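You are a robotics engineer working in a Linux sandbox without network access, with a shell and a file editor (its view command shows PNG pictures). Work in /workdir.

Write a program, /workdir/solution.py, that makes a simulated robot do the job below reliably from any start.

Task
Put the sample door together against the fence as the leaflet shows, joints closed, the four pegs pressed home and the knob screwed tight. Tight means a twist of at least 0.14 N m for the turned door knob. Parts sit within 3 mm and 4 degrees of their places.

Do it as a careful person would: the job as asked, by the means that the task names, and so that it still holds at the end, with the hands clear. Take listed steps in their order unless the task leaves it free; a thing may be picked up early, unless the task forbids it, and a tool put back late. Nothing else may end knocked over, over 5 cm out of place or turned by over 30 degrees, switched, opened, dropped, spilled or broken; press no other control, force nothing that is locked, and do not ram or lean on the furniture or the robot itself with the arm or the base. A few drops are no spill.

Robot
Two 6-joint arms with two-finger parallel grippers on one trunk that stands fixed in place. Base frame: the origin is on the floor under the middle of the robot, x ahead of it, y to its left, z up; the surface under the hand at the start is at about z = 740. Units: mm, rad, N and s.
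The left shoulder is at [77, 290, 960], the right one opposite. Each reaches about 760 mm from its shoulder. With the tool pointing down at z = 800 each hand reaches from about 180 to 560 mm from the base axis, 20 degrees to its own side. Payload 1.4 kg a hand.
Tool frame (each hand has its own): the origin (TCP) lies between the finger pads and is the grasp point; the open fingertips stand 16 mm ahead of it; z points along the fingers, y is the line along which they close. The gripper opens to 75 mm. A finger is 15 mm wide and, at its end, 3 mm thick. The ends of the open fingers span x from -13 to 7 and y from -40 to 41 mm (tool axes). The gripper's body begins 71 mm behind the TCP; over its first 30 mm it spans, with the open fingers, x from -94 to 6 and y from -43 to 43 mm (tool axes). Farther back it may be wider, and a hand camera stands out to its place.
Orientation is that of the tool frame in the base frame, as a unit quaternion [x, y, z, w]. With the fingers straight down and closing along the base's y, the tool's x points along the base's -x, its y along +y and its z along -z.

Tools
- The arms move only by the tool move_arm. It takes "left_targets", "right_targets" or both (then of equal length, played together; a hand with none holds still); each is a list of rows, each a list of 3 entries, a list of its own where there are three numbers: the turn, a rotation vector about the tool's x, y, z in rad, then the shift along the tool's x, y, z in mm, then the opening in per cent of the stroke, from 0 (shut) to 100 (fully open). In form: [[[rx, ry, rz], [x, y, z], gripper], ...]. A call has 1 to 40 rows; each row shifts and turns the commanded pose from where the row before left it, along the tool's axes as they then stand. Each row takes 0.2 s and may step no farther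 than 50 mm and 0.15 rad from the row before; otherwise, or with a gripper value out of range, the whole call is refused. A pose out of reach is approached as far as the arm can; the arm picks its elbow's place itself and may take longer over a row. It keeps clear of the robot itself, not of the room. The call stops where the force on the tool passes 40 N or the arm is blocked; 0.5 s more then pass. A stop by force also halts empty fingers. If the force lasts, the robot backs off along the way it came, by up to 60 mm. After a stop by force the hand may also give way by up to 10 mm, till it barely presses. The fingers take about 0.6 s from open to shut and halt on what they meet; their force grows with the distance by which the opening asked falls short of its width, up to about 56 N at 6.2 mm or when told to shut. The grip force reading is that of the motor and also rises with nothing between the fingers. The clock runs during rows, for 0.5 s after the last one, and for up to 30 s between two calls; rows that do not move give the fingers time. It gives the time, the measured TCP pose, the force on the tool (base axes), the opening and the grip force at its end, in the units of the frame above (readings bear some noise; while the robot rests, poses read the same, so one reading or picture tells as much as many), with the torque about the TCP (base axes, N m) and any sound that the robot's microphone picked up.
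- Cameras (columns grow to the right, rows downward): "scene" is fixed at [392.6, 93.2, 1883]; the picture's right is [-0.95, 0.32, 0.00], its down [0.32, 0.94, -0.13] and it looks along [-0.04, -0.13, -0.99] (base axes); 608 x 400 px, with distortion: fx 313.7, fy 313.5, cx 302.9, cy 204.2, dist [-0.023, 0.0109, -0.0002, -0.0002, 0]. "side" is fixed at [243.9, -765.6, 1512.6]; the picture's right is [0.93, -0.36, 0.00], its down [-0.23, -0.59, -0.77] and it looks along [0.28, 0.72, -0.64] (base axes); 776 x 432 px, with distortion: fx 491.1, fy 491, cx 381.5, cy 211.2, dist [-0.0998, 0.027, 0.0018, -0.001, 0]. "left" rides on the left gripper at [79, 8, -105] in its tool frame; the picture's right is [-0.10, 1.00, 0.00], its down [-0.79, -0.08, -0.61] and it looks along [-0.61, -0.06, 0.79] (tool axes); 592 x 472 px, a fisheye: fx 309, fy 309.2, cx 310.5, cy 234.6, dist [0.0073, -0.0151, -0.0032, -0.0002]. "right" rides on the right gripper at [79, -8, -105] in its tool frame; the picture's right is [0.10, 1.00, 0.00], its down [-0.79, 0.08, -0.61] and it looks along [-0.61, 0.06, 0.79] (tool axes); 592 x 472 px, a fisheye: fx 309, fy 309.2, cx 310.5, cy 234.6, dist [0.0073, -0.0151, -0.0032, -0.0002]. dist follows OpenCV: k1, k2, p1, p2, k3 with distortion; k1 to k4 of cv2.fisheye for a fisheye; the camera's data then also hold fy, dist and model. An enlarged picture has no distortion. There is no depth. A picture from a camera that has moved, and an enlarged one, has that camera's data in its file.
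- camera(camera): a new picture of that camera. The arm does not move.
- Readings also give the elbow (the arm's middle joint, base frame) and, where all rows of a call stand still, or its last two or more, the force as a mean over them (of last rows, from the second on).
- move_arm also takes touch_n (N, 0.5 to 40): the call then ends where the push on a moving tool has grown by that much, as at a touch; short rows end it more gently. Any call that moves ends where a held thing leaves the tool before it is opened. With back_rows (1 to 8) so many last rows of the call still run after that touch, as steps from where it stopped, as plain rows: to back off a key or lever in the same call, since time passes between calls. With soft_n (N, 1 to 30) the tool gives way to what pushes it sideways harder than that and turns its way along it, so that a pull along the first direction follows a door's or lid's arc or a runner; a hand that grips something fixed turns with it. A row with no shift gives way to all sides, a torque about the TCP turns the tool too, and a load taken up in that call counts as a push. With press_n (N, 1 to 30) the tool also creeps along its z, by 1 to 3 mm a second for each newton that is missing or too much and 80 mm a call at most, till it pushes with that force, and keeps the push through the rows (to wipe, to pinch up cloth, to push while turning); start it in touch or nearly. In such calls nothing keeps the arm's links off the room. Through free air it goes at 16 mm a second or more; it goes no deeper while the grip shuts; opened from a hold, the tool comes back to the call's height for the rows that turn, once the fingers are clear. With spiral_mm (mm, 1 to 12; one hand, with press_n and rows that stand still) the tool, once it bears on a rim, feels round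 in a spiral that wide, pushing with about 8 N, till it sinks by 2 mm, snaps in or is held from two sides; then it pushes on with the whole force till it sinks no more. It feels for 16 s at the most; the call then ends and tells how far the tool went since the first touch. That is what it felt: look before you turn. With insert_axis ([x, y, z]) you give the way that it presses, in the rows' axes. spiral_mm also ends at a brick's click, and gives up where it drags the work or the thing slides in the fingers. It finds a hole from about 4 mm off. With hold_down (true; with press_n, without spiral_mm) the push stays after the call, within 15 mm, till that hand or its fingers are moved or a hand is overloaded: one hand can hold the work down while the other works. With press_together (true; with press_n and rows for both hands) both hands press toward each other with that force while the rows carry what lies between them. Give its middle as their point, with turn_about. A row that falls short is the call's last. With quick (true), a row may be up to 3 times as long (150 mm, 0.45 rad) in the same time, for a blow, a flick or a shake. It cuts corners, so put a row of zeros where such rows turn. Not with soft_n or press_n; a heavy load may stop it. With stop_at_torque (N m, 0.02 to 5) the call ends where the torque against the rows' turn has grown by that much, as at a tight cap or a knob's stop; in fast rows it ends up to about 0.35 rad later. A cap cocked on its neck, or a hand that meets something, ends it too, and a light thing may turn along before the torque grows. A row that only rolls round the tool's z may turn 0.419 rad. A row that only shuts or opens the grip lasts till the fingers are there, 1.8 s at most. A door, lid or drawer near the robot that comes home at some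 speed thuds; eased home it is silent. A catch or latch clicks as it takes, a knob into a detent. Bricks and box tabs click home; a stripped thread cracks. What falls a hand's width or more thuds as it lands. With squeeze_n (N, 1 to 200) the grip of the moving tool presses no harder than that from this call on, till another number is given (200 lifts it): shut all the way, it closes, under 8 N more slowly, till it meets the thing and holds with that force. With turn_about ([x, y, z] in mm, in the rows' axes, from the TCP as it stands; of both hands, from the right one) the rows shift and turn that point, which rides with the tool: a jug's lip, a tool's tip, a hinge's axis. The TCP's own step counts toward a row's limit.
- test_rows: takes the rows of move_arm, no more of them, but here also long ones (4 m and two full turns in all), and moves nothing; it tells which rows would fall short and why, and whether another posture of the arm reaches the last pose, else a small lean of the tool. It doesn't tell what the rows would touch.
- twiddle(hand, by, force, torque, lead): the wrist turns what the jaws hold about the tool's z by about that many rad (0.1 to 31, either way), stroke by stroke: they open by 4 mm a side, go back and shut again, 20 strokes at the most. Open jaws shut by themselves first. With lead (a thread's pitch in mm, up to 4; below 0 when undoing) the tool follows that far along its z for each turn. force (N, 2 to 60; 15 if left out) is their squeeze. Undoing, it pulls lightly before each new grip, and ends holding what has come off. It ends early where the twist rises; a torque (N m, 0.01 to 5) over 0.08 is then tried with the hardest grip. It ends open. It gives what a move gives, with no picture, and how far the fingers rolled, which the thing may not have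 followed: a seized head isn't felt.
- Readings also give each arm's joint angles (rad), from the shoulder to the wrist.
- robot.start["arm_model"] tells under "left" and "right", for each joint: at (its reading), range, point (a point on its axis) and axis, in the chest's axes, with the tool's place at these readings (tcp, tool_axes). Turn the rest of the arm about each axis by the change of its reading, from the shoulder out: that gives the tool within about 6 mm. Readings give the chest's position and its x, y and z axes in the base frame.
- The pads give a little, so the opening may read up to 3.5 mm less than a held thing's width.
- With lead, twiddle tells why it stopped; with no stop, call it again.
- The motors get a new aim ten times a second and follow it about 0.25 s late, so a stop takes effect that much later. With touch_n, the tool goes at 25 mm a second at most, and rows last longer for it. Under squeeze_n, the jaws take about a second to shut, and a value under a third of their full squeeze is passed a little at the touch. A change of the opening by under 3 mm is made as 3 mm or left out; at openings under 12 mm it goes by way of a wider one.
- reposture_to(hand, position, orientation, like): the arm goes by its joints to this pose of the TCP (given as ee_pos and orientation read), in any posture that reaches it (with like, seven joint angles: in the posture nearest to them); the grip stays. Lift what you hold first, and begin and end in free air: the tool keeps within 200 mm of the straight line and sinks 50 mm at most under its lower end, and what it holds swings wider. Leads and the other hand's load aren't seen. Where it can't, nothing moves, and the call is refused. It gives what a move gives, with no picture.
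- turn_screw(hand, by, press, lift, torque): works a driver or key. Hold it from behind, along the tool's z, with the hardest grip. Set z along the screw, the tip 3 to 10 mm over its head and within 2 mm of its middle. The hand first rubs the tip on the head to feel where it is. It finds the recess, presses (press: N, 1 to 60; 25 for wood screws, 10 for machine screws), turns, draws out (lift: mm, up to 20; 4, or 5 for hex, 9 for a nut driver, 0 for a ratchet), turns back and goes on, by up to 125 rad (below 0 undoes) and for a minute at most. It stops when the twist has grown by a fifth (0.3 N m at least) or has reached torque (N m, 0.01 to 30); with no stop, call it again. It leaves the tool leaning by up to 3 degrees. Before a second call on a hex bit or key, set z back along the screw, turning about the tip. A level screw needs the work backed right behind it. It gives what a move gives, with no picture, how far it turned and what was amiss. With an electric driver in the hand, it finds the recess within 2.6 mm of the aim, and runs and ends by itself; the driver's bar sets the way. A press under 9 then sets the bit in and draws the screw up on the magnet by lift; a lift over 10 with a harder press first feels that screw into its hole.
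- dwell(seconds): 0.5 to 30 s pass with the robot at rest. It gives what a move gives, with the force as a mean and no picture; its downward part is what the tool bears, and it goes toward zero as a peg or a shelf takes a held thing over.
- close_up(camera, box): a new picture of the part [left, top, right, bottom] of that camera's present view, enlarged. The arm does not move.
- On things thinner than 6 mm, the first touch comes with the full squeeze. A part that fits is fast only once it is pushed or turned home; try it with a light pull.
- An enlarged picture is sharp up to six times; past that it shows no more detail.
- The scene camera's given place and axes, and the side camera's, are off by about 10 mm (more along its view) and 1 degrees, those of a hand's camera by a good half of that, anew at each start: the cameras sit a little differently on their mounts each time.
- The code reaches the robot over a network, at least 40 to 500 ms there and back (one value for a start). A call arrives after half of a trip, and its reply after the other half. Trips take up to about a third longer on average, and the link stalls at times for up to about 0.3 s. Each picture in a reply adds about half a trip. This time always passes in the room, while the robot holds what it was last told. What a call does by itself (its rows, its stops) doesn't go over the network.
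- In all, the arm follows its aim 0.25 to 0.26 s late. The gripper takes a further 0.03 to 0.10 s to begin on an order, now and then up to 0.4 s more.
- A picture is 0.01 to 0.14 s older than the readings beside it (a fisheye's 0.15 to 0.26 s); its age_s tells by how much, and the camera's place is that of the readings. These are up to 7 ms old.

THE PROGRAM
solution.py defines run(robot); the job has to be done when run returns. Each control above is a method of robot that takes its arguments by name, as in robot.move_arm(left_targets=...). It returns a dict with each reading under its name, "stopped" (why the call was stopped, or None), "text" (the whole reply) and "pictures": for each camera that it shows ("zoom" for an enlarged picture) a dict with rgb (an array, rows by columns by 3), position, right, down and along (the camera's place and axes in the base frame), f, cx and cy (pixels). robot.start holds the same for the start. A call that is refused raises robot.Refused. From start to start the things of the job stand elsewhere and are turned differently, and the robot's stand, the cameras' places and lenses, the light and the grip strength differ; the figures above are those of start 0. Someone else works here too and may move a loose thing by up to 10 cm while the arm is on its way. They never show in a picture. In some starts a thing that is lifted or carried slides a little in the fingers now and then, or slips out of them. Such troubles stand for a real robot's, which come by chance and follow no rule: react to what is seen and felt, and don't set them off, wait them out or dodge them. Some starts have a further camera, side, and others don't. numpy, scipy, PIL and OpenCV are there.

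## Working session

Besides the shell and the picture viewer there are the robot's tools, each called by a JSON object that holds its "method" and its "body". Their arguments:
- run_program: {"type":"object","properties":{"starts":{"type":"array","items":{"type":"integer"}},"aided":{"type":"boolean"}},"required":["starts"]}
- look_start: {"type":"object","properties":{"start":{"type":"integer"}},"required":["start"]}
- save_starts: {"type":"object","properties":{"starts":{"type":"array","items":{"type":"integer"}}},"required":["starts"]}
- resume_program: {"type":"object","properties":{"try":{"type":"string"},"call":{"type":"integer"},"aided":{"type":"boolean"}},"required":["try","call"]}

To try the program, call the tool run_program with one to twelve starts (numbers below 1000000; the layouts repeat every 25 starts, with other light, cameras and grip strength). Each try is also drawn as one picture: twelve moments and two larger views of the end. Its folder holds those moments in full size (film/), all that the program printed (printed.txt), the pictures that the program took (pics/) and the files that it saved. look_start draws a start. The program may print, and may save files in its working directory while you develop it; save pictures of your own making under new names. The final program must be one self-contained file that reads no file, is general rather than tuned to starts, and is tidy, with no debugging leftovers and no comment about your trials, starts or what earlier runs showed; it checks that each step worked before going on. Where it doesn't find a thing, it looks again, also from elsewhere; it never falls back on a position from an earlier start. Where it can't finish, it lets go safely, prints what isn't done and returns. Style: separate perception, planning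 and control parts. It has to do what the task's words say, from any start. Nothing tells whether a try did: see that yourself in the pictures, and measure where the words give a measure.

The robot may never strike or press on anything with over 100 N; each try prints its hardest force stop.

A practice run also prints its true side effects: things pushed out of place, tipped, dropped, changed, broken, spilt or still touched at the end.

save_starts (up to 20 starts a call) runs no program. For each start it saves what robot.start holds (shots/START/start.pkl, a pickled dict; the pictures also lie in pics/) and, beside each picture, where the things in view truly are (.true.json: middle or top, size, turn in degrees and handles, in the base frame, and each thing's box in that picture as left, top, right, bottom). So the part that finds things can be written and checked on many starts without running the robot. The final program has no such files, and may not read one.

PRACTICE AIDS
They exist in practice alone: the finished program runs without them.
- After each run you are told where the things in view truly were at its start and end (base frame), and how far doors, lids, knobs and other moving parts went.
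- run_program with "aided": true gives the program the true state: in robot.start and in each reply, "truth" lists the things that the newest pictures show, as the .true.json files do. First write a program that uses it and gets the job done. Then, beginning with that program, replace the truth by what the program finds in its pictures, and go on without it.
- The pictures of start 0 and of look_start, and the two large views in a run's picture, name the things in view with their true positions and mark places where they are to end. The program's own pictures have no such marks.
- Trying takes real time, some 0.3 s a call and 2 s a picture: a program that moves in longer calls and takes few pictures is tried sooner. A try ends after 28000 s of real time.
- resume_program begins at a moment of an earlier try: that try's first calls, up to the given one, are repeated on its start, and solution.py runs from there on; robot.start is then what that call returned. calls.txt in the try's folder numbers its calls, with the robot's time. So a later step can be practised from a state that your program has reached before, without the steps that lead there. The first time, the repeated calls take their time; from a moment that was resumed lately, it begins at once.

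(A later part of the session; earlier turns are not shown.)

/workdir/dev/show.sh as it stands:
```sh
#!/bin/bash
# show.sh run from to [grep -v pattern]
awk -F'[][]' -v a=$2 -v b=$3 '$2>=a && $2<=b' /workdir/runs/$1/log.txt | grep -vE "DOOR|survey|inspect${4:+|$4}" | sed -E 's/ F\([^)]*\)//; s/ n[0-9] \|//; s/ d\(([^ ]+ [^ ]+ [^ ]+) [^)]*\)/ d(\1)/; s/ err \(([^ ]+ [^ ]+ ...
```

```bash
cd /workdir && for r in runs/025_* runs/031_*; do echo "== $r"; grep -A1 "'snap'" $r/log.txt | grep " line " | cut -c1-200; done; W=200 dev/show.sh 031_start0 630 685 "settle|look"; W=200 dev/show.sh 031_start8 600 637 "settle"
```

```text
== runs/025_start11
== runs/025_start3
== runs/025_start9
== runs/031_start0
[466] line (94.4 -115.7 35.2 24.2 28.6) err (0.5 -0.5 -0.0 0.0 -0.3 0.0) F(-4.6 -3.5 17.5) load (106.1 -109.3 -1.0 22.7 0.3) f(2 0 -16)
[577] line (97.3 113.4 36.1 -18.2 28.0) err (2.0 -0.5 0.3 -0.2 -0.6 0.0) F(-2.3 0.7 15.7) load (104.3 110.5 -1.4 -18.9 0.7) f(1 0 -12)
[624] line (-71.1 -114.3 36.9 32.2 19.9) err (0.7 -0.4 -1.8 0.1 -0.3 -0.2) F(-2.0 -1.4 18.4) load (-65.5 -109.2 0.8 32.2 0.3) f(1 0 -12)
== runs/031_start11
[483] line (96.4 -113.5 35.5 18.0 27.6) err (1.0 -0.5 -0.1 0.2 -0.1 0.0) F(-2.1 -0.5 15.7) load (105.4 -109.3 -1.0 17.5 0.2) f(1 0 -12)
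[662] line (-74.2 -112.6 36.1 25.7 19.4) err (-0.4 -0.4 -2.1 0.1 0.1 -0.2) F(-0.2 0.2 9.3) load (-65.2 -107.8 1.1 26.0 0.2) f(0 0 -4)
[715] line (-70.5 103.7 36.1 49.9 27.1) err (-0.2 0.2 -1.0 0.1 0.1 0.1) F(-2.7 -3.5 9.5) load (-64.2 111.1 0.0 48.5 0.1) f(1 0 -8)
== runs/031_start12
== runs/031_start15
[466] line (97.7 -114.3 35.9 22.0 34.5) err (1.5 0.3 1.6 0.1 -0.4 0.1) F(-2.7 -0.6 15.9) load (104.8 -110.7 -2.7 20.9 0.4) f(1 0 -12)
[525] line (95.1 113.4 36.4 -16.0 35.8) err (0.4 -0.5 -1.2 -0.1 -0.2 0.0) F(-3.2 0.5 7.6) load (106.4 110.3 0.2 -16.9 0.2) f(0 0 -4)
[659] line (-69.2 -112.1 38.5 27.8 9.6) err (0.8 0.9 1.1 0.0 -0.1 0.0) F(-1.8 -1.4 11.9) load (-65.2 -110.5 -2.1 29.2 0.1) f(1 0 -8)
== runs/031_start3
[447] line (99.0 -113.7 39.5 21.0 35.0) err (3.3 1.1 7.2 0.2 -0.6 0.1) F(3.9 2.2 10.7) load (103.4 -111.7 -8.3 21.1 0.6) f(2 0 -16)
== runs/031_start8
[552] line (95.0 -112.9 36.2 11.2 35.1) err (0.7 0.5 -0.1 0.2 -0.0 -0.0) F(-5.3 -0.7 21.4) load (105.9 -110.6 -0.9 10.5 0.2) f(2 0 -16)
[676] line (-74.8 -112.1 36.1 14.2 35.2) err (-1.5 0.2 -2.0 0.3 0.3 0.2) F(-8.2 -1.5 17.9) load (-62.7 -109.5 1.1 14.7 0.4) f(1 0 -12)
[760] line (-73.2 103.7 39.3 38.7 35.3) err (0.0 0.3 -0.4 0.3 0.0 0.1) F(-3.3 -1.3 11.7) load (-64.8 110.6 -0.6 38.8 0.3) f(1 0 -8)
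[630] ===== pressing peg 4 home t=1001 real=1792
[630] fetch peg right grip (-10.6 0 38.2 0 28) open 24 final True
[631] swing r (108.9 -374.4 69.2 -5.1 28) e(-0.1 -0.8 -2.3)
[634] line (109.2 -374.4 62.2 -5.1 28) e(1.9 -0.9 1.6)
[636] line (109.2 -374.4 40.2 -5.1 28) e(0.2 -0.1 0)
[638] pick peg opening 6.6 force 56.1
[639] line (109.8 -374.7 60.4 -4.9 27.8) e(-0.2 0.6 0.6) load (121 -375.8 22 -4.9 0.3)
[640] line (110.1 -375.3 90 -4.8 28) e(0.2 0.6 0.6) load (120.8 -376.5 51.5 -4.6 0.4)
[641] swing r (-69.9 102.2 90 51.5 27.8) e(-4.3 4.4 -0.6)
[643] line (-69.9 102.8 62.1 51.6 27.4) e(0.6 3.1 2.9) load (-64.8 107.4 20.6 51.3 0.7)
[655] dip 7.7 -> (-65 110.9 16.2 49.6 0.5)
[656] dip 2.1 -> (-65.4 110.9 15.9 49.6 0.5)
[657] missed (-1.53 -2.00) next (0.00 0.00)
[658] dip -3.5 -> (-66.2 109.1 18.6 49.6 0.2)
[670] dip 8.1 -> (-65.7 110.4 15.9 49.7 0.7)
[671] dip 1.9 -> (-66 110.4 15.7 49.7 0.7)
[673] line (-69.5 104.8 48 51.9 26.6) e(0.1 -0.1 -0.4) load (-65.4 110.8 11.2 51.6 0.6)
[674] line (-69.5 104.8 44.4 51.9 26.6) e(1.5 0.8 1.3) load (-67.1 109.8 5.8 51.6 0.4)
[675] line (-69.5 104.8 39.1 51.9 26.6) e(0.1 -0.7 -2.1) load (-65.6 111.3 4 51.9 0.4)
[676] line (-69.5 104.8 37.2 51.9 26.6) e(0.7 -0.1 -3.3) load (-66.2 110.7 3.2 51.8 0.4)
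[677] line (-69.5 104.8 36.5 51.9 26.6) e(1.2 0.3 -3.3) load (-66.8 110.2 2.5 51.7 0.4) f(0 0 -4)
[678] line (-69.5 104.8 36.3 51.9 26.6) e(1.1 0.3 -3.2) load (-66.7 110.3 2.2 51.7 0.5) f(1 0 -8)
[679] line (-69.5 104.8 36.3 51.9 26.6) e(1.7 0.8 -2.4) load (-67.4 109.8 1.4 51.8 0.5) f(1 0 -12)
[680] line (-69.5 104.8 36.3 51.9 26.6) e(1.9 1.3 -1.8) load (-67.8 109.3 0.7 51.6 0.6) f(2 0 -16)
[684] line (-69.1 106.1 70.1 51.8 26.7) e(-1.1 -0.5 0.5)
[685] ===== screwing the knob tight t=1070 real=1928
[685] fetch knob right grip (-1.4 0 27.9 0 11) open 47 final True
[600] swing l (96.9 116.2 88.1 -29.3 35.2) e(-1.7 -3 1.3)
[601] look #145 l (99 118.4 87 -29.1 35.1) sh 0.88/673 d(0.4 -0.8 0.1) peg (109.3 112.4 50.8 -26.9 0.3) 0.60/45 T(-1.3 0.7 0.7 154 0)
[602] line (96.8 116.3 59.7 -29.3 35.2) e(-3 -1 -1) load (110.2 111.2 24.4 -27 0.3)
[603] look #146 l (100.3 118.1 60.7 -29 35.4) sh 0.90/596 d(0.5 0.8 0) peg (110.7 112.2 24.2 -26.9 0.5) 0.76/45 T(-1.6 0.9 0.3 154 0)
[607] look #147 l (97.2 115.6 55.3 -27.7 34.6) sh 0.87/582 d(-1.1 -0.6 -1.5) peg (106.4 109.6 17.8 -25.5 1.1) 0.61/46 T(-1.7 0.2 1.7 155 1)
[614] look #148 l (99.8 115 62.2 -28.3 35.2) sh 0.88/598 d(1.3 -0.1 2) peg (109.7 108.7 25.6 -26.1 0.4) 0.69/45 T(-1.7 1.2 0.9 155 1)
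[618] dip 8.2 -> (107.6 109.9 15.5 -26.1 0.9)
[619] dip 1.6 -> (108 109.9 14.6 -26.1 0.9)
[620] look #149 l (98.2 115.6 51 -28.3 34.2) sh 0.87/567 d(-0.4 -0.3 -0.5) peg (107.5 109.6 14 -26.1 0.9) 0.81/27 T(-1.8 0.4 0.5 155 1)
[621] line (97.2 116.3 46.8 -29.4 35.1) e(-2.2 0.9 1.9) load (109.3 109.1 8.1 -27.2 0.2)
[622] line (97.2 116.3 40.9 -29.4 35.1) e(-1.4 1.3 -1) load (108.5 108.6 5.2 -27.2 0.4)
[623] line (97.2 116.3 38 -29.4 35.1) e(-1.2 0.5 -0.5) load (108.3 109.5 1.8 -27.1 0.3)
[624] line (97.2 116.3 35.8 -29.4 35.1) e(-1.7 1.1 -2.9) load (108.8 108.8 2 -27.2 0.4)
[625] line (97.2 116.3 35.8 -29.4 35.1) e(-1.1 0.9 -1.2) load (108.2 109.1 0.3 -27.2 0.2) f(0 0 -4)
[626] line (97.2 116.3 35.8 -29.4 35.1) e(-1.4 0.9 -3) load (108.5 109 2.1 -27.3 0.3) f(0 0 -4)
[627] line (97.2 116.3 35.8 -29.4 35.1) e(-0.7 0.8 0.8) load (107.4 109.2 -1.8 -27.1 0.3) f(1 0 -8)
[628] line (97.2 116.3 35.8 -29.4 35.1) e(-1.4 0.5 -1) load (108.3 109.5 0 -27.2 0.1) f(1 0 -8)
[629] line (97.2 116.3 35.8 -29.4 35.1) e(0.1 0.3 1.1) load (106.7 109.8 -2.2 -27.1 0.3) f(1 0 -12)
[630] line (97.2 116.3 35.8 -29.4 35.1) e(0.3 0 1.3) load (106.4 110.1 -2.4 -27.3 0.3) f(1 0 -12)
[631] line (97.2 116.3 35.8 -29.4 35.1) e(2.1 -0.7 3.7) load (104.5 110.8 -4.8 -27.2 0.6) f(2 0 -16)
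[632] line (97.2 116.3 35.8 -29.4 35.1) e(2.3 -1.1 3.1) load (104.3 111.3 -4.2 -27.3 0.6) f(2 0 -16)
[634] look #150 l (98.2 115.5 39.3 -29.5 35.5) sh 0.86/479 d(0.4 -0.4 0.9) peg (108.3 109.2 2.5 -27.3 0.4) 0.56/16 T(-2.1 0.7 1 154 0)
[636] line (98.1 115.6 68.9 -29.5 35.5) e(-1.3 0 -3.5)
[637] look #151 l (98.6 115.5 70.7 -29.4 35.7) sh 0.87/698 d(-0.8 0 -1.6) peg (108.2 109.1 2.3 -27.3 0) 0.77/53 T(-2.2 0.9 1.2 154 0)
[637] ===== pressing peg 3 home t=1136 real=1877
[637] fetch peg right grip (-11.9 0 37.8 0 35) open 24 final True
[637] fetch peg right grip (-11.9 0 37.8 0 35) open 24 final True
```

```bash
cd /workdir && for r in runs/02[0-9]_* runs/031_*; do echo "== $r $(grep -c ' pick ' $r/log.txt) picks"; grep -h "While" $r/printed.txt | cut -c1-150 | uniq -c | head -8; done; ls runs/031_start12 | grep -v "^v[0-9]\|^cp_"; cat runs/031_start12/printed.txt | tail -20 | cut -c1-300
```

```text
== runs/020_start9 8 picks
== runs/021_start14 8 picks
== runs/021_start3 4 picks
== runs/021_start9 7 picks
== runs/022_start14 0 picks
== runs/022_start3 0 picks
== runs/022_start9 1 picks
== runs/023_start3 0 picks
== runs/024_start14 0 picks
== runs/025_start11 15 picks
      1 While pushing board 1 home: the left arm stopped short: out of reach.
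      1 While pushing board 2 home: the left arm stopped short: out of reach.
      1 While pushing board 3 home: the left arm stopped short: out of reach.
      1 While pushing board 4 home: the left arm stopped short: out of reach.
      1 While screwing the knob tight: the kit doesn't show as expected in the right camera.
      1 While clearing the tongued stile out of the way: the left hand is held back by [ -1.   1. -15.] mm.
      9 While clearing the knob out of the way: no hand can take the knob.
== runs/025_start3 13 picks
      1 While pushing the tongued stile home: the kit doesn't show as expected in the right camera.
      3 While clearing the tongued stile out of the way: the tongued stile isn't where it was.
      2 While clearing the tongued stile out of the way: the kit doesn't show as expected in the right camera.
      1 While clearing the tongued stile out of the way: the tongued stile isn't where it was.
      2 While clearing the tongued stile out of the way: the kit doesn't show as expected in the right camera.
      9 While clearing the grooved stile out of the way: no hand can take the grooved stile.
== runs/025_start9 17 picks
      2 While pressing peg 1 home: the peg isn't home.
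      1 While screwing the knob tight: the kit doesn't show as expected in the right camera.
      1 While clearing the knob out of the way: the kit doesn't show as expected in the left camera.
      9 While clearing the board out of the way: no hand can take the board.
== runs/026_start11  picks
== runs/027_start9 0 picks
== runs/028_start9 1 picks
== runs/029_start9 1 picks
== runs/031_start0 14 picks
== runs/031_start11 16 picks
      1 While squaring the rails for the tongued stile: the right arm stopped short: stopped in row 2 (right hand): the held thing left the tool; the commande
      1 While pressing peg 2 home: the left hand is held back by [ 8. -5. 10.] mm.
      1 While pressing peg 2 home: the left hand is held back by [ 2. -3.  4.] mm.
== runs/031_start12 14 picks
      1 While laying the left rail: the left arm stopped short: stopped in row 8 (left hand): the held thing left the tool; the commanded pose is now the meas
      1 While laying board 1: the left arm stopped short: stopped in row 20 (left hand): the held thing left the tool; the commanded pose is now the measured 
      1 While squaring the rails for the tongued stile: the left arm stopped short: stopped in row 2 (left hand): the held thing left the tool; the commanded 
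== runs/031_start15 15 picks
      1 While clearing the board out of the way: the right arm can't reach [-177.  179.   68.].
      1 While squaring the rails for the tongued stile: the left arm stopped short: stopped in row 2 (left hand): the held thing left the tool; the commanded 
      2 While pressing peg 3 home: the peg isn't home.
      9 While pressing peg 4 home: no hand can take the peg.
== runs/031_start3 9 picks
      2 While squaring the rails for the tongued stile: the left arm stopped short: stopped in row 2 (left hand): the held thing left the tool; the commanded 
      1 While pressing peg 1 home: the right arm stopped short: stopped in row 7 (right hand): the arm was blocked; the commanded pose is now the measured one
      8 While pressing peg 1 home: no hand can take the peg.
== runs/031_start8 16 picks
      1 While squaring the rails for the tongued stile: the right arm stopped short: stopped in row 2 (right hand): the held thing left the tool; the commande
calls.txt
film
film.png
log.txt
pics
printed.txt
solution.py
While laying the left rail: the left arm stopped short: stopped in row 8 (left hand): the held thing left the tool; the commanded pose is now the measured one.
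While laying board 1: the left arm stopped short: stopped in row 20 (left hand): the held thing left the tool; the commanded pose is now the measured one.
While squaring the rails for the tongued stile: the left arm stopped short: stopped in row 2 (left hand): the held thing left the tool; the commanded pose is now the measured one.
Not done: pushing the tongued stile home and the steps after it.
real 2643 s, cpu 184 s, looks 242grep: runs/026_start11/log.txt: No such file or directory
```

```bash
cd /workdir && W=210 dev/show.sh 031_start15 534 665 "settle"
```

```text
[534] look #128 l (96.3 113 68.8 -16 35.8) sh 0.90/559 d(-0.1 0.5 -0.6) peg (107.6 109.4 1.4 -16.9 0) 0.79/52 T(-0.6 0.6 1.1 150 0)
[534] ===== pressing peg 3 home t=959 real=1608
[534] fetch peg right grip (-8.9 0 38.3 0 20) open 24 final True
[534] fetch peg right grip (-8.9 0 38.3 0 20) open 24 final True
[535] swing l (-336.3 486.3 230.2 59.2 3.1) e(0.1 1 -0.2)
[536] swing r (72.2 -374.3 69.3 -6.1 20) e(0.4 3.8 -0.6)
[537] look #129 r (71.9 -378.5 70.7 -6.7 20.1) sh 0.80/395 d(0.1 -0.3 0.8) peg (81.2 -375.2 2 -0.1 0) 0.79/62 T(-0.2 0.2 -0.5 90 0)
[539] line (72.4 -374.3 62.3 -6.1 20) e(-1 1.9 -1.2)
[540] look #130 r (73.3 -376.3 63.6 -6.4 20.2) sh 0.79/379 d(-0.1 -0.1 0.1) peg (81.3 -375.2 2 -0.1 0) 0.77/62 T(-0.3 0.2 -0.5 90 0)
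[541] line (72.5 -374.2 40.3 -6.1 20) e(0.1 1.4 -0.1)
[544] look #131 r (72.1 -374.7 40 -7.6 19.9) sh 0.82/291 d(-0.4 0.1 -0.7) peg (80.9 -375.2 1.3 -6.1 0.3) 0.40/20 T(0 0.3 1.2 90 1)
[544] pick peg opening 6.6 force 49.5
[545] line (72.1 -374.7 60 -7.6 19.9) e(-0.2 -0.6 0.7) load (81.2 -374.6 20.7 -6.1 0.3)
[546] line (72.3 -374.1 90.7 -7.6 20) e(-0.8 0.1 -0.5) load (81.8 -374.7 52.5 -6.1 0.4)
[547] swing r (-72 -114 90.7 27.7 20) e(-0.1 0.4 1.1)
[548] look #132 r (-72.7 -113.5 89.3 27.7 19.8) sh 0.85/1107 d(-0.9 0.9 -0.2) peg (-66 -109.4 49.7 29.2 0.4) 0.38/48 T(1.9 -0.4 1.8 127 0)
[549] line (-71.1 -113.5 63.2 27.7 19.7) e(-0.1 -0.2 -1.5) load (-64 -109.3 25.1 29.2 0.3)
[550] look #133 r (-70.7 -113.8 64.6 27.6 20) sh 0.86/948 d(0.3 -0.6 -0.1) peg (-63.6 -110 25 29.1 0.3) 0.22/59 T(1.7 0 2.5 127 0)
[552] look #134 r (-70.5 -113.2 60.9 27.2 20) sh 0.84/905 d(-0.2 -0.1 0) peg (-65.5 -110.6 18.7 28.7 1) 0.53/58 T(3.7 1.9 4.8 127 0)
[556] look #135 r (-68.6 -112 61.8 26.9 20.5) sh 0.86/945 d(-0.1 -0.1 -0.7) peg (-64.7 -110.2 18.1 28.4 1.6) 0.40/60 T(5.1 2.5 6.5 127 1)
[562] dip 7.3 -> (-65.7 -110.3 13.4 32.1 1)
[563] look #136 r (-67.3 -110.5 58.1 30.7 18.2) sh 0.91/860 d(0.5 0.7 0.8) peg (-64.9 -109.7 14.1 32.2 0.8) 0.30/43 T(4.7 2.7 6.4 131 2)
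[564] line (-67.5 -110.6 54.1 27.8 19) e(-0.8 -0.6 -2.2) load (-63.7 -109.1 12.3 29.4 0.2)
[565] line (-67.5 -110.6 52.3 27.8 19) e(-0.1 -0.7 -2.7) load (-64.4 -109 11 29.2 0.1)
[566] line (-67.5 -110.6 50.9 27.8 19) e(-0.3 -0.3 -3.3) load (-64.1 -109.5 10.3 29.4 0.1) f(0 0 -4)
[567] line (-67.5 -110.6 50.2 27.8 19) e(0.3 -0.4 -3.5) load (-64.8 -109.4 9.7 29.2 0.2) f(1 0 -8)
[568] line (-67.5 -110.6 49.7 27.8 19) e(0.4 0.2 -3) load (-64.9 -110 8.7 29.3 0.1) f(1 0 -12)
[569] line (-67.5 -110.6 48.7 27.8 19) e(1 0 -3.1) load (-65.6 -109.8 7.8 29.2 0.2) f(2 0 -16)
[571] look #137 r (-67.2 -110.2 55.3 27.8 19.1) sh 0.84/802 d(0.4 -0.2 0.6) peg (-64 -109.2 11.5 29.3 0.2) 0.36/42 T(5.1 2.2 7 128 1)
[573] line (-67.2 -110.2 77.8 27.8 19.1) e(-1.1 0.1 -1.5)
[574] look #138 r (-66.6 -110.2 78.4 27.8 19.1) sh 0.84/1067 d(-0.5 0.2 -0.8) peg (-64.1 -109.1 11.9 29.3 0) 0.41/69 T(5.1 2.1 5.6 128 0)
[577] swing r (-326.9 -514.8 228.3 -60.1 2.4) e(-1.8 -0.2 -0.6)
[581] fetch peg right grip (-10.6 0 38.2 0 28) open 24 final True
[582] swing r (108.6 -374.3 69.2 -5.7 28) e(1.5 4 -1.5)
[583] look #139 r (107.3 -378.6 71.5 -6.2 28) sh 0.83/278 d(0.2 -0.4 0.8) peg (119.7 -375.1 2 0 0) 0.81/62 T(-0.7 0.1 -0.5 90 0)
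[585] line (109.1 -374 62.2 -5.7 28) e(0.2 1.3 -0.2)
[586] look #140 r (108.5 -375.8 62.2 -5.7 27.8) sh 0.79/270 d(-0.4 -0.4 -0.1) peg (119.7 -375.1 2 0 0) 0.78/54 T(-0.7 0.1 -0.5 90 0)
[587] line (109.2 -374.1 40.2 -5.7 28) e(-0.4 1.6 -0.1)
[590] look #141 r (110 -374.5 40.8 -6.9 28.3) sh 0.84/218 d(-0.1 0.1 -0.4) peg (119.8 -374.7 1.6 -5.7 0.6) 0.45/22 T(-0.8 -0.1 0.9 91 1)
[590] pick peg opening 6.6 force 49.9
[591] line (110 -374.5 60.8 -6.9 28.3) e(-0.9 0 0.6) load (120.8 -374.9 21 -5.7 0.5)
[592] line (110.8 -374.5 91.2 -6.9 28.4) e(-0.9 -0.1 -0.6) load (121.8 -374.9 52.7 -5.8 0.4)
[593] swing r (-72.7 -114.8 91.2 28 28.3) e(-1.1 -0.7 -0.8)
[594] look #142 r (-72.3 -113.8 91.7 28 28.3) sh 0.86/1107 d(-0.6 0.3 -0.4) peg (-63.6 -108.7 52.7 29.2 0.2) 0.52/54 T(-0.4 -1.4 0.8 128 0)
[595] line (-72.9 -114.8 62.5 28 28.4) e(-3.8 -2.3 -1.3) load (-59.5 -106.9 25.1 29.3 1.6)
[596] look #143 r (-69.1 -112.4 63.8 28.1 29.9) sh 0.81/926 d(0 0.2 0) peg (-59.5 -108.4 23.8 29.3 1.9) 0.09/65 T(0 0.8 1.7 128 2)
[602] look #144 r (-71.7 -112.4 62.8 31.7 29.4) sh 0.79/993 d(-0.5 0.2 -0.3) peg (-61.8 -109.9 22.3 32.9 1.2) 0.18/62 T(-0.9 2.2 2.2 132 1)
[605] look #145 r (-72 -112 62.8 31.2 29.4) sh 0.80/987 d(0.3 -0.4 -0.1) peg (-61.2 -110.6 22.5 32.5 1.5) 0.39/61 T(-1.6 4 2 131 1)
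[608] dip 8.4 -> (-64.6 -110 16.7 29.9 0.7)
[609] dip 2.7 -> (-65.1 -110.4 15.7 29.9 0.6)
[610] look #146 r (-75.9 -109.9 56.1 28.7 28.5) sh 0.79/881 d(0.1 0.1 0.1) peg (-66.9 -107.3 15.7 29.9 1.3) 0.26/35 T(0.1 1 2.8 129 2)
[611] line (-72.7 -112.9 52.2 28 28.2) e(0.5 -2.8 -3.6) load (-64.5 -106.8 15.4 29.6 0.5)
[612] line (-72.7 -112.9 51.8 28 28.2) e(1.2 -2.5 -2.8) load (-65.4 -107 14.3 29.6 0.3) f(0 0 -4)
[613] line (-72.7 -112.9 50.7 28 28.2) e(1.5 -2.1 -2.9) load (-65.7 -107.5 13.2 29.5 0.2) f(1 0 -8)
[614] line (-72.7 -112.9 49.6 28 28.2) e(1.8 -1.8 -3.1) load (-66.1 -107.8 12.3 29.6 0.1) f(1 0 -12)
[615] line (-72.7 -112.9 48.7 28 28.2) e(2.6 -1.5 -2.8) load (-67 -108.1 11.1 29.5 0.2) f(2 0 -16)
[617] look #147 r (-72 -110.2 55.7 28.1 28.9) sh 0.81/864 d(1.5 0 1) peg (-63.8 -105.7 15.3 29.3 0.7) 0.56/32 T(0 -1.2 2.2 129 0)
[619] line (-72 -110.1 81.5 28.1 28.9) e(-0.4 0.2 -1.2)
[620] look #148 r (-72.6 -110.6 81.9 28.2 28.7) sh 0.84/1124 d(-1 -0.2 -0.7) peg (-63.8 -105.7 17.3 29.3 0) 0.63/84 T(-0.2 -1.3 0.2 129 1)
[623] swing r (-326.2 -514.3 228.3 -59.8 2.3) e(-1.9 0.7 -2.2)
[627] fetch peg right grip (-6.7 0 37.9 0 11) open 24 final True
[628] swing r (-69.6 -109.1 83.3 29.7 11) e(-1.2 4.2 0.5)
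[629] look #149 r (-68.5 -112.8 82.8 27.9 10.6) sh 0.90/969 d(-0.1 0.5 0) peg (-64.2 -106 17.3 29.3 0) 0.46/84 T(0.2 -1 0.2 129 1)
[631] line (-70.1 -109.4 77.3 29.7 11) e(-0.1 1.9 1)
[632] look #150 r (-70.1 -111.7 76.1 29.7 10.7) sh 0.89/952 d(-0.2 -0.3 -0.2) peg (-64.3 -106 17.3 29.3 0) 0.54/83 T(0.3 -1 0.2 129 1)
[633] line (-70.1 -109.3 55.3 29.7 11) e(-0.4 1.5 0.3)
[636] look #151 r (-70.1 -109.9 55 28.2 10.6) sh 0.91/782 d(0.1 -0.1 -0.4) peg (-63.5 -105.7 16.9 29.8 0.2) 0.40/42 T(-0.5 -1.2 1.6 129 1)
[636] pick peg opening 6.8 force 50.3
[637] line (-70.1 -109.9 75 28.2 10.6) e(-0.4 0.5 1.7) load (-63.3 -106.4 35.2 29.8 0.4)
[638] line (-69.6 -110.5 90.2 28.3 10.2) e(-0.4 -0.1 -0.6) load (-62.9 -106.2 52.7 29.8 0.4)
[639] swing r (-71 -113.7 90.1 27.7 10.7) e(0.5 -0.3 0.7)
[640] look #152 r (-71.5 -113 89.6 28 10.5) sh 0.92/916 d(-0.1 0.4 0.2) peg (-64.8 -108.6 51.8 29.5 0.2) 0.58/38 T(-1.2 -2.4 0.7 129 0)
[641] line (-71 -113.9 61.3 27.7 10.3) e(-0.4 -0.1 -0.4) load (-63.5 -109.6 24 29.2 0.6)
[642] look #153 r (-70.5 -113.8 62.2 27.7 10.8) sh 0.91/803 d(0.1 0 0.4) peg (-65.4 -110.9 22.4 29.2 1.5) 0.24/51 T(0.8 0.1 1.1 129 0)
[645] look #154 r (-67.4 -112.2 60.2 27.4 9.4) sh 0.92/773 d(-0.2 -0.7 -1) peg (-64 -110.3 19.5 28.9 0.6) 0.28/57 T(3.1 1.5 4 129 1)
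[648] look #155 r (-65.9 -110.4 62.9 25.1 10) sh 0.91/795 d(0.4 0.2 0.5) peg (-61.1 -108 23.1 26.6 0.8) 0.23/47 T(1.2 0.2 2.4 126 0)
[650] dip 8 -> (-64.7 -109.8 16.1 26.4 0.6)
[651] dip 2 -> (-65 -109.8 15.2 26.4 0.7)
[652] look #156 r (-68.9 -112.1 55.4 24.9 8.8) sh 0.91/751 d(0.2 -0.2 0.3) peg (-64.6 -109.8 15.8 26.4 0.9) 0.44/39 T(1.3 -0.2 2.7 126 1)
[653] line (-69.2 -112.1 51.3 27.8 9.6) e(-0.4 1.5 -0.2) load (-63.9 -111.1 12 28.7 0.1)
[654] line (-69.2 -112.1 47.5 27.8 9.6) e(-0.4 1.4 -0.5) load (-63.9 -111.1 8.5 29.2 0.1)
[655] line (-69.2 -112.1 44.1 27.8 9.6) e(0.1 0.7 -0.1) load (-64.5 -110.2 4.6 29.2 0.2)
[656] line (-69.2 -112.1 40.2 27.8 9.6) e(0.3 1.3 -1.2) load (-64.7 -111 1.8 29.2 0.1)
[657] line (-69.2 -112.1 38.5 27.8 9.6) e(0.3 1.2 -2.3) load (-64.7 -110.9 1.3 29.2 0.1)
[658] line (-69.2 -112.1 38.5 27.8 9.6) e(0.6 1.2 -1.5) load (-65 -111 0.5 29 0.2) f(0 0 -4)
[659] move_arm [('heard', 'snap')]
[659] line (-69.2 -112.1 38.5 27.8 9.6) e(0.8 0.9 1.1) load (-65.2 -110.5 -2.1 29.2 0.1) f(1 0 -8)
[660] line (-69.2 -112.1 38.5 27.8 9.6) e(0.8 1 0.9) load (-65.2 -110.8 -1.9 29.1 0.2) f(1 0 -8)
[661] line (-69.2 -112.1 38.5 27.8 9.6) e(0.3 0.8 0.3) load (-64.7 -110.4 -1.3 29.2 0.1) f(1 0 -12)
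[662] line (-69.2 -112.1 38.5 27.8 9.6) e(0.6 1.3 2) load (-65.1 -111.1 -3.1 29.1 0.3) f(2 0 -16)
[663] line (-69.2 -112.1 38.5 27.8 9.6) e(0.6 1 1) load (-65.1 -110.8 -2 29.3 0.3) f(2 0 -16)
[665] look #157 r (-69.5 -112.8 39.1 27.8 9.5) sh 0.90/666 d(0.2 0.5 0.4) peg (-64.6 -110.4 -0.4 29.3 0.2) 0.19/21 T(0.5 0.3 2.9 129 1)
```

```bash
cd /workdir && cat dev/mont.py dev/lib.py; ls runs/031_start15/pics | head -5;  ls runs/031_start15/pics | wc -l; sed -n 545,565p runs/031_start15/calls.txt | cut -c1-150; du -sh runs; df -h . | tail -1
```

```text
import sys,cv2,numpy as np
out=sys.argv[1]; cols=int(sys.argv[2]); ims=[cv2.imread(f) for f in sys.argv[3:]]
H=max(i.shape[0] for i in ims);W=max(i.shape[1] for i in ims)
rows=-(-len(ims)//cols); M=np.zeros((rows*H,cols*W,3),np.uint8)
for k,i in enumerate(ims):
    y,x=k//cols*H,k%cols*W; M[y:y+i.shape[0],x:x+i.shape[1]]=i
    cv2.putText(M,sys.argv[3+k].split('/')[-1][:-4],(x+3,y+14),0,0.5,(0,255,255),1)
cv2.imwrite(out,M)
"""dev: load all src files into one namespace"""
import glob as _g
for _f in sorted(_g.glob('/workdir/src/*.py')): exec(compile(open(_f).read(),_f,'exec'))
import pickle,json,sys,time
np.set_printoptions(precision=2,suppress=True,linewidth=200)
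KINDS={'tongued stile':'tongued stile','grooved stile':'grooved stile','tenoned rail':'rail','tongued board':'board','walnut peg':'peg','turned door knob':'knob'}
def truth_things(s):
    T={}
    for f in _g.glob(f'/workdir/shots/{s%25}/pics/*.true.json'):
        for t in json.load(open(f))['things']: T[(t['name'],tuple(t['centre']))]=t
    return list(T.values())
def truth_world(things,K=None):
    if K is None:
        k=[t for t in things if 'kit' in t['name']][0]['centre']; K=flat(k[0],k[1],0,757)
    B=[Body('kit',np.eye(4))]
    for t in things:
        if t['name'] not in KINDS: continue
        kind=KINDS[t['name']]; sh=SHAPES[kind]; c=carry(inverse(K),t['centre'])
        yaw=np.radians(t['yaw']+(-90 if kind=='tongued stile' else 90)); R=rotation((0,0,yaw))
        if t['tilt']>2: R=rotation((0,-np.radians(t['tilt']),0))@R
        P=pose(c-R@sh.middle,R)
        if t['tilt']<=2: P[2,3]=t['foot_top_z'][0]-757
        B.append(Body(kind,P))
    return K,B
def start_of(s): return pickle.load(open(f'/workdir/shots/{s}/start.pkl','rb'))
def draw(view,bodies,scale=1,wanted=None):
    wanted=wanted or [b for b in bodies if b.kind!='palm']
    e=Edges(view,bodies,wanted); P=e.points(bodies); g,off,there=e.match(view,P,2)
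    im=cv2.resize(np.clip(view.rgb[...,::-1],0,255).astype(np.uint8),None,fx=scale,fy=scale,interpolation=cv2.INTER_CUBIC)
    for u,o,t in zip(view.pixels(P),off,there):
        cv2.circle(im,tuple(np.round(((u+.5)*scale-.5)*16).astype(int)),11,(0,255,0) if t and abs(o)<.8 else (0,0,255),-1,cv2.LINE_AA,4)
    return im
def tool_of(st,h): return pose(st[h+'_ee_pos'],Rotation.from_quat(st[h+'_orientation']).as_matrix())
def classes(v):
    col={PINE:(150,230,240),CEDAR:(40,60,230),WALNUT:(200,0,200),FELT:(200,120,0),BLACK:(0,0,0),STEEL:(128,128,128),UNKNOWN:(128,128,128),TABLE:(255,255,255),DESK_MAT:(0,120,0)}
    return sum(v.belief[m][...,None]*np.array(c) for m,c in col.items()).clip(0,255).astype(np.uint8)
000_left.json
000_left.png
000_right.json
000_right.png
000_scene.json
440
545 982.8 s move_arm
546 984.8 s move_arm
547 988.9 s move_arm
548 989.1 s camera
549 991.9 s move_arm
550 992.0 s camera
551 993.7 s move_arm
552 993.9 s camera
553 995.7 s move_arm
554 996.8 s move_arm
555 997.9 s move_arm
556 998.1 s camera
557 999.8 s move_arm
558 1001.0 s move_arm
559 1002.1 s move_arm
560 1003.2 s move_arm
561 1004.3 s move_arm
562 1006.0 s move_arm
563 1006.2 s camera
564 1009.0 s move_arm
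565 1010.7 s move_arm
2.0G	runs
/dev/vda        252G  3.7G   78G   5% /
```

```bash
cd /workdir && ls runs/031_start15/pics | grep png | sed -n 170,185p; cat > dev/crop.py <<'E'
"""crop.py out x0 y0 x1 y1 scale cols files..."""
import sys,cv2,numpy as np
out=sys.argv[1]; x0,y0,x1,y1=map(int,sys.argv[2:6]); s=float(sys.argv[6]); cols=int(sys.argv[7]); fs=sys.argv[8:]
ims=[cv2.resize(cv2.imread(f)[y0:y1,x0:x1],None,fx=s,fy=s,interpolation=cv2.INTER_CUBIC) for f in fs]
H=max(i.shape[0] for i in ims);W=max(i.shape[1] for i in ims)
M=np.zeros((-(-len(ims)//cols)*H,cols*W,3),np.uint8)
for k,i in enumerate(ims):
    y,x=k//cols*H,k%cols*W; M[y:y+i.shape[0],x:x+i.shape[1]]=i
    cv2.putText(M,fs[k].split('/')[-1][:-4],(x+3,y+14),0,0.5,(0,255,255),1)
cv2.imwrite(out,M)
E
python3 dev/crop.py /tmp/a.png 380 230 560 410 2 4 runs/031_start15/v13{2,3,4,5,6}.jpg runs/031_start15/v14{3,4,5}.jpg
```

```text
679_zoom.png
680_zoom.png
681_zoom.png
683_right.png
686_right.png
690_right.png
694_right.png
696_right.png
699_right.png
702_right.png
706_right.png
719_right.png
723_right.png
725_right.png
732_right.png
734_scene.png
```

View /tmp/a.png

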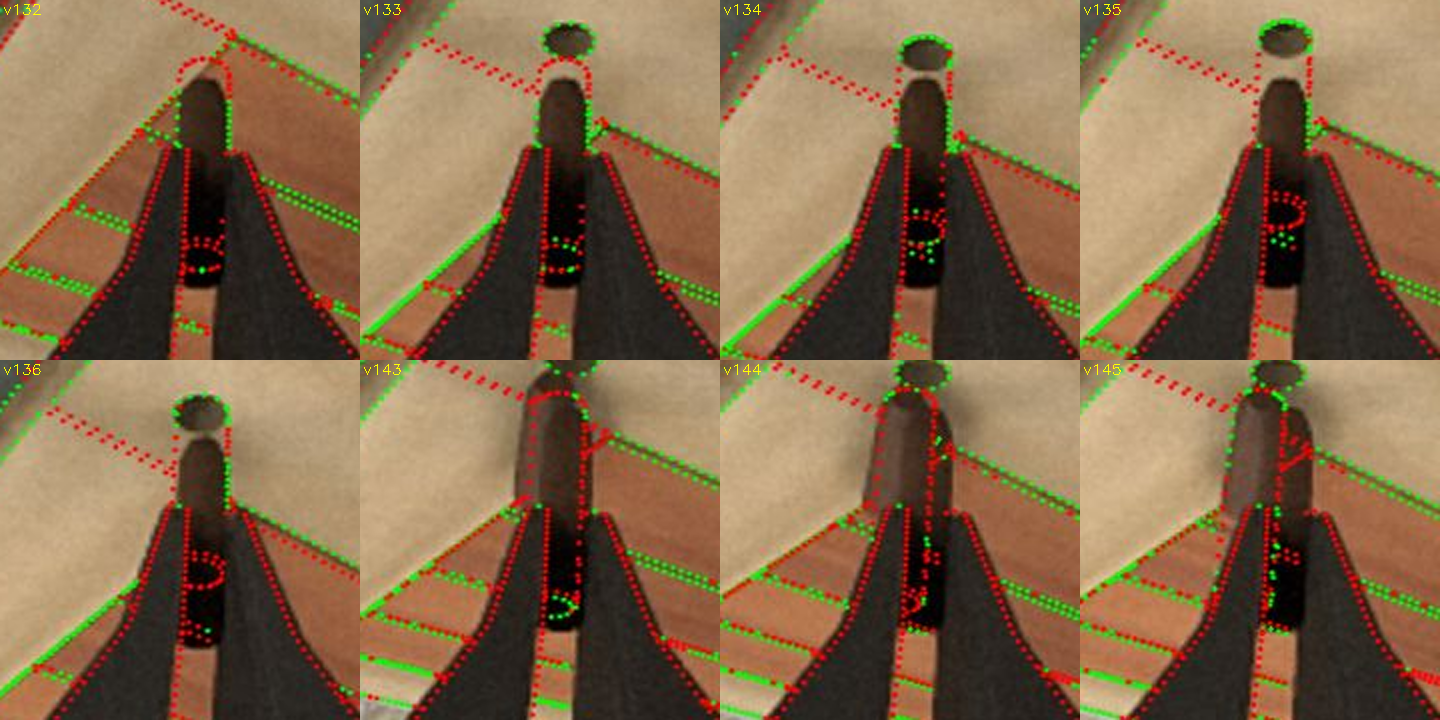

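```bash
cd /workdir && W=220 dev/show.sh 031_start12 0 260 "settle|line|dip|swing|fetch"
```

```text
[8] look #1 r (-60.1 -131.1 151.8 0.1 14.8) sh 0.70/2463 d(-12.4 -40.3 16.1) n1
[10] look #2 r (-88.3 -141.6 117.4 68.5 10) sh 0.82/838 d(1 -7.9 1.4) n1
[12] look #3 r (-19.3 -248.8 113.2 0.5 18.7) sh 0.82/1670 d(1 1 4.7) n1
[14] look #4 r (38.7 -278.9 67.1 -0.2 10.3) sh 0.82/1330 d(1.3 -0.3 1.5) rail (39.1 -280.1 0 0 0) 0.80/215 T(0.9 0.1 0 0 0)
[17] look #5 r (34.6 -280.3 43.7 -0.2 9.5) sh 0.82/1322 d(-2.1 0.1 -0.1) rail (39.2 -280 0 0 0) 0.80/229 T(0.8 0 0 0 0)
[21] look #6 r (38.3 -281 20.5 0.2 9.6) sh 0.80/952 d(0.3 -1.1 0.4) rail (39.2 -280.7 0.4 0 0.3) 0.79/194 T(0.9 -0.3 -0.4 0 0)
[21] pick rail opening 37.6 force 54.6
[25] look #7 r (-14.4 -113.7 63.9 0.2 8.5) sh 0.76/1273 d(-3.4 -3.4 -3.6) rail (-13.8 -113.7 43.7 0 1.2) 0.73/160 T(1.7 -0.5 -0.7 0 1)
[28] look #8 r (-14.1 -112.9 22.4 0.1 8.8) sh 0.69/684 d(-0.8 -1.1 -0.6) rail (-13.4 -112.7 2.1 -0.1 0.7) 0.79/194 T(1.3 -0.4 -0.1 0 1)
[32] look #9 r (-11.6 -111 21.5 0.4 9.5) sh 0.68/715 d(-0.5 0 -1.2) rail (-10.6 -110.7 1.3 0.2 0.3) 0.82/190 T(1.7 -1.3 -1.3 0 0)
[35] look #10 r (-11.5 -111.1 21.4 0.4 9.5) sh 0.69/716 d(0 -0.1 -0.4) rail (-10.5 -110.8 1.2 0.2 0.3) 0.82/191 T(1.6 -1.2 -1.2 0 0)
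[42] look #11 r (-10.5 -109.3 67.5 0.4 10.1) sh 0.77/1573 d(0 0.6 -2.4) rail (-10.8 -111.7 0 0.3 0) 0.85/196 T(0.8 -0.3 0 0 0)
[42] ===== pushing the right rail home t=72 real=102
[44] look #12 r (-130.1 -114 65.5 0.4 27.2) sh 0.66/2495 d(-0.2 -2.9 -3.6) rail (-11.3 -111 0 0.2 0) 0.86/236 T(1.3 -1 0 0 0)
[52] look #13 r (-95.7 -113.8 69.7 0.2 28.6) sh 0.68/2393 d(0.5 0.1 -0.2) rail (20.1 -110.3 0 0.1 0) 0.77/147 T(0.9 -0.7 0 0 0)
[52] ===== laying the left rail t=90 real=125
[54] look #14 r (33.9 -200.8 73.1 0.5 20.6) sh 0.59/1359 d(-0.8 1.4 1.2) rail (37.1 -204.1 0 0.4 0) 0.81/192 T(2.9 -0.9 0 0 0) LOW groov(107 1)0.35/334
[57] look #15 r (32.4 -204.5 42.2 0.4 19.3) sh 0.72/1162 d(-0.3 -0.3 0.8) rail (37.3 -204.1 0 0.4 0) 0.76/214 T(2.7 -0.9 0 0 0)
[60] look #16 r (35.3 -203.7 20.1 0.3 19.9) sh 0.72/806 d(0.3 0.1 0.1) rail (38.5 -203.4 0 0.1 0.3) 0.86/190 T(1.5 -0.6 0 0 0)
[60] pick rail opening 37.6 force 54.2
[63] look #17 r (31.6 -204 66.5 0.5 18.8) sh 0.73/1089 d(-0.7 0.6 -2) rail (34.3 -203.9 46.2 0.4 1.3) 0.88/190 T(1.6 -1.2 -0.2 0 1)
[66] look #18 r (-121.8 -35.4 69.9 90.3 19.2) sh 0.55/948 d(-1.3 -1.8 -2.6) rail (-122.3 -32.5 49.6 90.2 0.8) 0.86/190 T(1.2 0.5 -0.6 90 1)
[69] look #19 r (-121 -35.1 22.3 90.5 19.2) sh 0.63/431 d(0.5 -0.2 -0.5) rail (-121.5 -32.2 2 90.5 0.5) 0.77/190 T(2.4 0.2 -1 90 1)
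[75] look #20 r (-120.6 -32.9 67.8 90.8 19.5) sh 0.64/1343 d(-0.6 0.7 -1.7) rail (-120.5 -31.8 0 90.5 0) 0.76/213 T(1.5 -0.2 0 90 0) LOW board(108 306)0.31/206
[78] look #21 l (-64 66.5 151.7 1 15.7) sh 0.54/3692 d(-15.1 -25 18.3) n1 LOW groov(111 1)0.06/359
[80] look #22 l (-89 135.4 118.3 -68.8 11.4) sh 0.69/1402 d(2.7 0 2.1) n1
[82] look #23 l (-28 246 103.4 -0.4 16.6) sh 0.60/2949 d(-1.4 -4.1 -2.6) n1
[84] look #24 l (-117.5 -29.5 69.8 -89.4 9.8) sh 0.72/1034 d(2 3.9 0.2) rail (-120.3 -30.8 0 90.1 0) 0.71/241 T(1.3 -1.2 0 90 0)
[87] look #25 l (-122 -27.7 43 -90.3 9.7) sh 0.68/844 d(-0.6 0.8 0.4) rail (-120.1 -31 0 90.1 0) 0.70/241 T(1.1 -1 0 90 0)
[93] look #26 l (-121.3 -29.2 20.8 -90 9.9) sh 0.53/451 d(0.1 0.4 -0.6) rail (-121.5 -31.1 -0.5 89.9 0.4) 0.70/185 T(0.4 -0.9 0.5 90 0)
[93] pick rail opening 37.6 force 54.9
[96] move_arm {} STOP: stopped in row 8 (left hand): the held thing left the tool
[105] look #27 l (-94.2 4.3 66.9 -73.9 9.9) sh 0.70/994 d(0.7 0.6 0.1) rail (-99.7 -0.7 0 104.7 0) 0.61/196 T(1.7 -2.3 2 105 2)
[108] look #28 l (-99.8 5.1 42 -75.1 9.8) sh 0.61/728 d(-0.7 1.3 -0.1) rail (-99.4 -1.1 0 104.8 0) 0.53/247 T(1.4 -1.9 2 105 2)
[111] look #29 l (-100.6 -0.4 21 -75.3 10) sh 0.70/273 d(-0.1 -0.3 0.3) rail (-100.1 -1.7 0.3 104.5 0.2) 0.53/198 T(0.1 -1.3 1.7 104 2)
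[111] pick rail opening 37.6 force 55.6
[115] look #30 l (-13.3 111.6 68.3 -0.2 9.4) sh 0.61/2050 d(-0.1 -0.2 -0.5) rail (-11.9 111.5 49 179.5 0.3) 0.66/162 T(0.9 -0.5 1 -180 1)
[118] look #31 l (-14.5 112.7 24.2 0.5 9.1) sh 0.63/1263 d(-1.3 0.1 -0.4) rail (-12.9 112.7 5.9 -179.9 0.9) 0.76/184 T(2 -0.7 0.1 -180 1)
[120] look #32 l (-11.6 112 21 0.5 8.4) sh 0.63/1164 d(0.7 0.1 0) rail (-10.2 112 2.7 -179.9 0.4) 0.76/184 T(0.2 -1 -0.7 -180 0)
[126] look #33 l (-11.8 114.6 68.6 0.6 8.7) sh 0.65/2423 d(0 1 -2.5) rail (-11.8 112.4 0 -179.8 0) 0.79/238 T(0.8 -1.4 0 -180 0)
[126] ===== pushing the left rail home t=225 real=354
[128] look #34 l (-130.3 114.9 68.9 0.7 27.5) sh 0.67/3318 d(-1.2 1.5 -0.7) rail (-12.3 112.2 0 -179.9 0) 0.81/236 T(1.3 -1.2 0 -180 0)
[136] look #35 l (-95.5 112.3 69.4 0.7 28.8) sh 0.64/3211 d(1.8 -0.1 0.8) rail (19.5 112.4 0 -180 0) 0.71/167 T(1.5 -1.4 0 -180 0)
[136] ===== laying board 1 t=243 real=384
[138] look #36 l (-115.3 248.2 67.6 89.6 19.4) sh 0.58/2016 d(-3.7 -2.4 -1.5) board (-114.3 305.8 0 0.2 0) 0.57/350 T(1.8 -0.8 0 0 0) LOW board(-61 344)0.39/380
[141] look #37 l (-111.4 250.3 41.2 90.2 19.5) sh 0.59/2135 d(0.2 -0.4 0.6) board (-114.1 305.9 0 0.1 0) 0.61/538 T(1.6 -0.9 0 0 0)
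[144] look #38 l (-112.5 252.5 20.2 89.8 19.8) sh 0.54/1198 d(-0.3 -0.5 -0.2) board (-114.5 305.9 -0.2 -0.4 0.4) 0.54/448 T(1 -1 0.2 0 0)
[144] pick board opening 40.3 force 54.7
[147] look #39 l (-117 252 69.4 90 19.5) sh 0.57/1498 d(0 -0.1 -0.9) board (-119.4 305.4 48.8 -0.1 0.8) 0.45/447 T(-0.2 -0.4 0.2 0 1) LOW board(-61 344)0.35/317
[148] move_arm {} STOP: stopped in row 20 (left hand): the held thing left the tool
[157] look #40 l (-99.8 272.5 86.6 39 16.7) sh 0.61/2103 d(-0.4 -3.1 -1.4) board (-97.1 270.9 12.4 -44.8 15.6) 0.57/206 T(-0.2 -2.4 0.4 -43 14)
[159] look #41 l (-99 268.7 79.6 43.5 15.9) sh 0.61/2025 d(0.4 0.2 0) board (-97.5 268 11.5 -42.7 17.2) 0.56/210 T(0.4 -1.8 1.3 -41 14)
[162] look #42 l (-102.8 267 53.1 46.8 15.2) sh 0.60/1566 d(-0.5 -0.6 -0.2) board (-99.9 266.4 11.7 -40 15.7) 0.67/218 T(0.5 -1.1 0 -39 14)
[165] look #43 l (-101.6 264.1 31.5 49.1 16.1) sh 0.58/1122 d(0.8 -0.8 0.5) board (-98.7 265 12.8 -40.2 14.4) 0.82/188 T(1 -1.5 0 -39 14)
[165] pick board opening 40.3 force 55.0
[168] look #44 l (-105 263.5 84.3 49.3 15.8) sh 0.62/1553 d(-0.2 -0.1 -0.9) board (-102.3 264.4 65.8 -40.1 13.7) 0.85/181 T(0.6 -1.9 -1 -39 13) LOW board(-61 344)0.38/211
[170] look #45 l (-122.8 179.7 68.6 -89 2.7) sh 0.65/749 d(-0.7 -1.3 -0.1) board (-120.9 179.8 49.8 -179.3 0.8) 0.64/374 T(1.3 -0.8 0.2 -179 1)
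[173] look #46 l (-122.2 179.8 25.3 -89.7 2) sh 0.68/513 d(-0.3 -0.2 0.3) board (-119.5 180.1 6.4 180 2.2) 0.68/370 T(1.3 -1.1 -0.3 -180 1)
[175] look #47 l (-117.8 178.6 22.7 -89.7 3.2) sh 0.67/516 d(1.6 -0.5 0.4) board (-116.1 179 4 179.9 1.1) 0.61/372 T(-0.5 -0.9 -1.1 -180 1)
[181] look #48 l (-124.2 179.1 69.5 -90 4.4) sh 0.67/1314 d(-0.1 -0.6 -0.1) board (-118.7 179.7 0 179.9 0) 0.63/485 T(1.2 -0.7 0 -180 0)
[184] look #49 l (-122.3 179.1 68.4 89.1 0.3) sh 0.61/1663 d(-1.6 0.4 0) board (-118.7 179.6 0 180 0) 0.55/485 T(1.2 -0.6 0 -180 0)
[187] look #50 l (-122.7 179.1 39.5 90.1 0.2) sh 0.60/1381 d(-0.3 0.1 -0.1) board (-118.6 179.8 0 179.9 0) 0.51/452 T(1.1 -0.8 0 -180 0)
[190] look #51 l (-121.1 178.4 19.5 89.8 0.1) sh 0.66/751 d(0.5 -0.2 0) board (-118.6 180 0 179.7 0.2) 0.52/363 T(1.1 -1.1 0 -180 0)
[190] pick board opening 40.3 force 55.0
[194] look #52 l (-100 5.8 70.9 -89.3 0.2) sh 0.74/732 d(1 1.2 0.2) board (-102.4 4 49.4 0.5 0.5) 0.56/368 T(0.9 -1.1 -1.4 0 0)
[197] look #53 l (-99.6 1.6 26.6 -89.8 0.8) sh 0.63/414 d(0.2 0.8 -0.3) board (-102 0.1 5 0.1 0.2) 0.58/368 T(1.5 -1.1 -1 0 0)
[203] look #54 l (-98.9 2 68.8 -90.1 0.9) sh 0.62/1307 d(0.7 -0.4 -0.3) board (-102.8 0.8 0 -0.1 0) 0.53/485 T(1.3 -0.8 0 0 0)
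[203] ===== pushing board 1 home t=366 real=613
[205] look #55 l (-139.9 3.4 69.2 -0.4 25.4) sh 0.67/3242 d(0.9 1 0) board (-103.1 0.5 0 -0.1 0) 0.78/485 T(1.6 -0.5 0 0 0)
[221] look #56 l (38.7 0.8 68 0.3 25.2) sh 0.66/1724 d(1.3 0.7 -0.1) board (74.7 -0.5 0 0.1 0) 0.62/476 T(0.8 -0.5 0 0 0)
[221] ===== laying board 2 t=401 real=690
[223] look #57 l (-59.2 338.1 66 -89.5 0.8) sh 0.53/1772 d(0.3 -2.5 -1.9) board (-61.1 344.4 0 0.2 0) 0.52/471 T(0.6 -1.4 0 0 0) LOW board(108 306)0.38/479
[226] look #58 l (-58.3 343.4 41.8 -90 0.3) sh 0.62/1418 d(0 -0.5 0) board (-61 344.1 0 0.1 0) 0.58/464 T(0.5 -1.1 0 0 0)
[229] look #59 l (-59.3 343.7 19.7 -90.1 0.1) sh 0.72/854 d(-0.1 0 -0.3) board (-61.6 344 -0.2 0.2 0.5) 0.56/366 T(1.2 -0.9 0.2 0 0)
[229] pick board opening 40.3 force 54.8
[233] look #60 l (-97.8 4.7 71.2 -89.9 0.5) sh 0.77/482 d(0.5 0.7 0) board (-100.2 4.9 51.8 0.3 0.1) 0.55/364 T(0.7 -0.9 -0.8 0 0)
[236] look #61 l (-101.3 0.9 24.7 -90 0.5) sh 0.63/265 d(0 1.2 0) board (-103.7 1.1 5.6 0.2 0.1) 0.57/364 T(1.2 -1.2 -1.6 0 0)
[238] look #62 l (-99.7 -0.8 21.9 -90 0.8) sh 0.66/253 d(0.4 -0.2 0.2) board (-102.1 -0.7 2.9 0.2 0.6) 0.57/364 T(0.6 -1.4 -1.9 0 0)
[244] look #63 l (-97.9 -1.9 67 -90.2 0.9) sh 0.60/1039 d(0.2 0 0) board (-102.7 -0.3 0 0 0) 0.52/485 T(1.2 -1.7 0 0 0)
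[244] ===== pushing board 2 home t=440 real=761
[246] look #64 l (-139.9 -0.1 69.7 -0.3 25) sh 0.67/2940 d(0.9 0.6 0.2) board (-103 -0.5 0 0.1 0) 0.82/486 T(1.5 -1.5 0 0 0)
```

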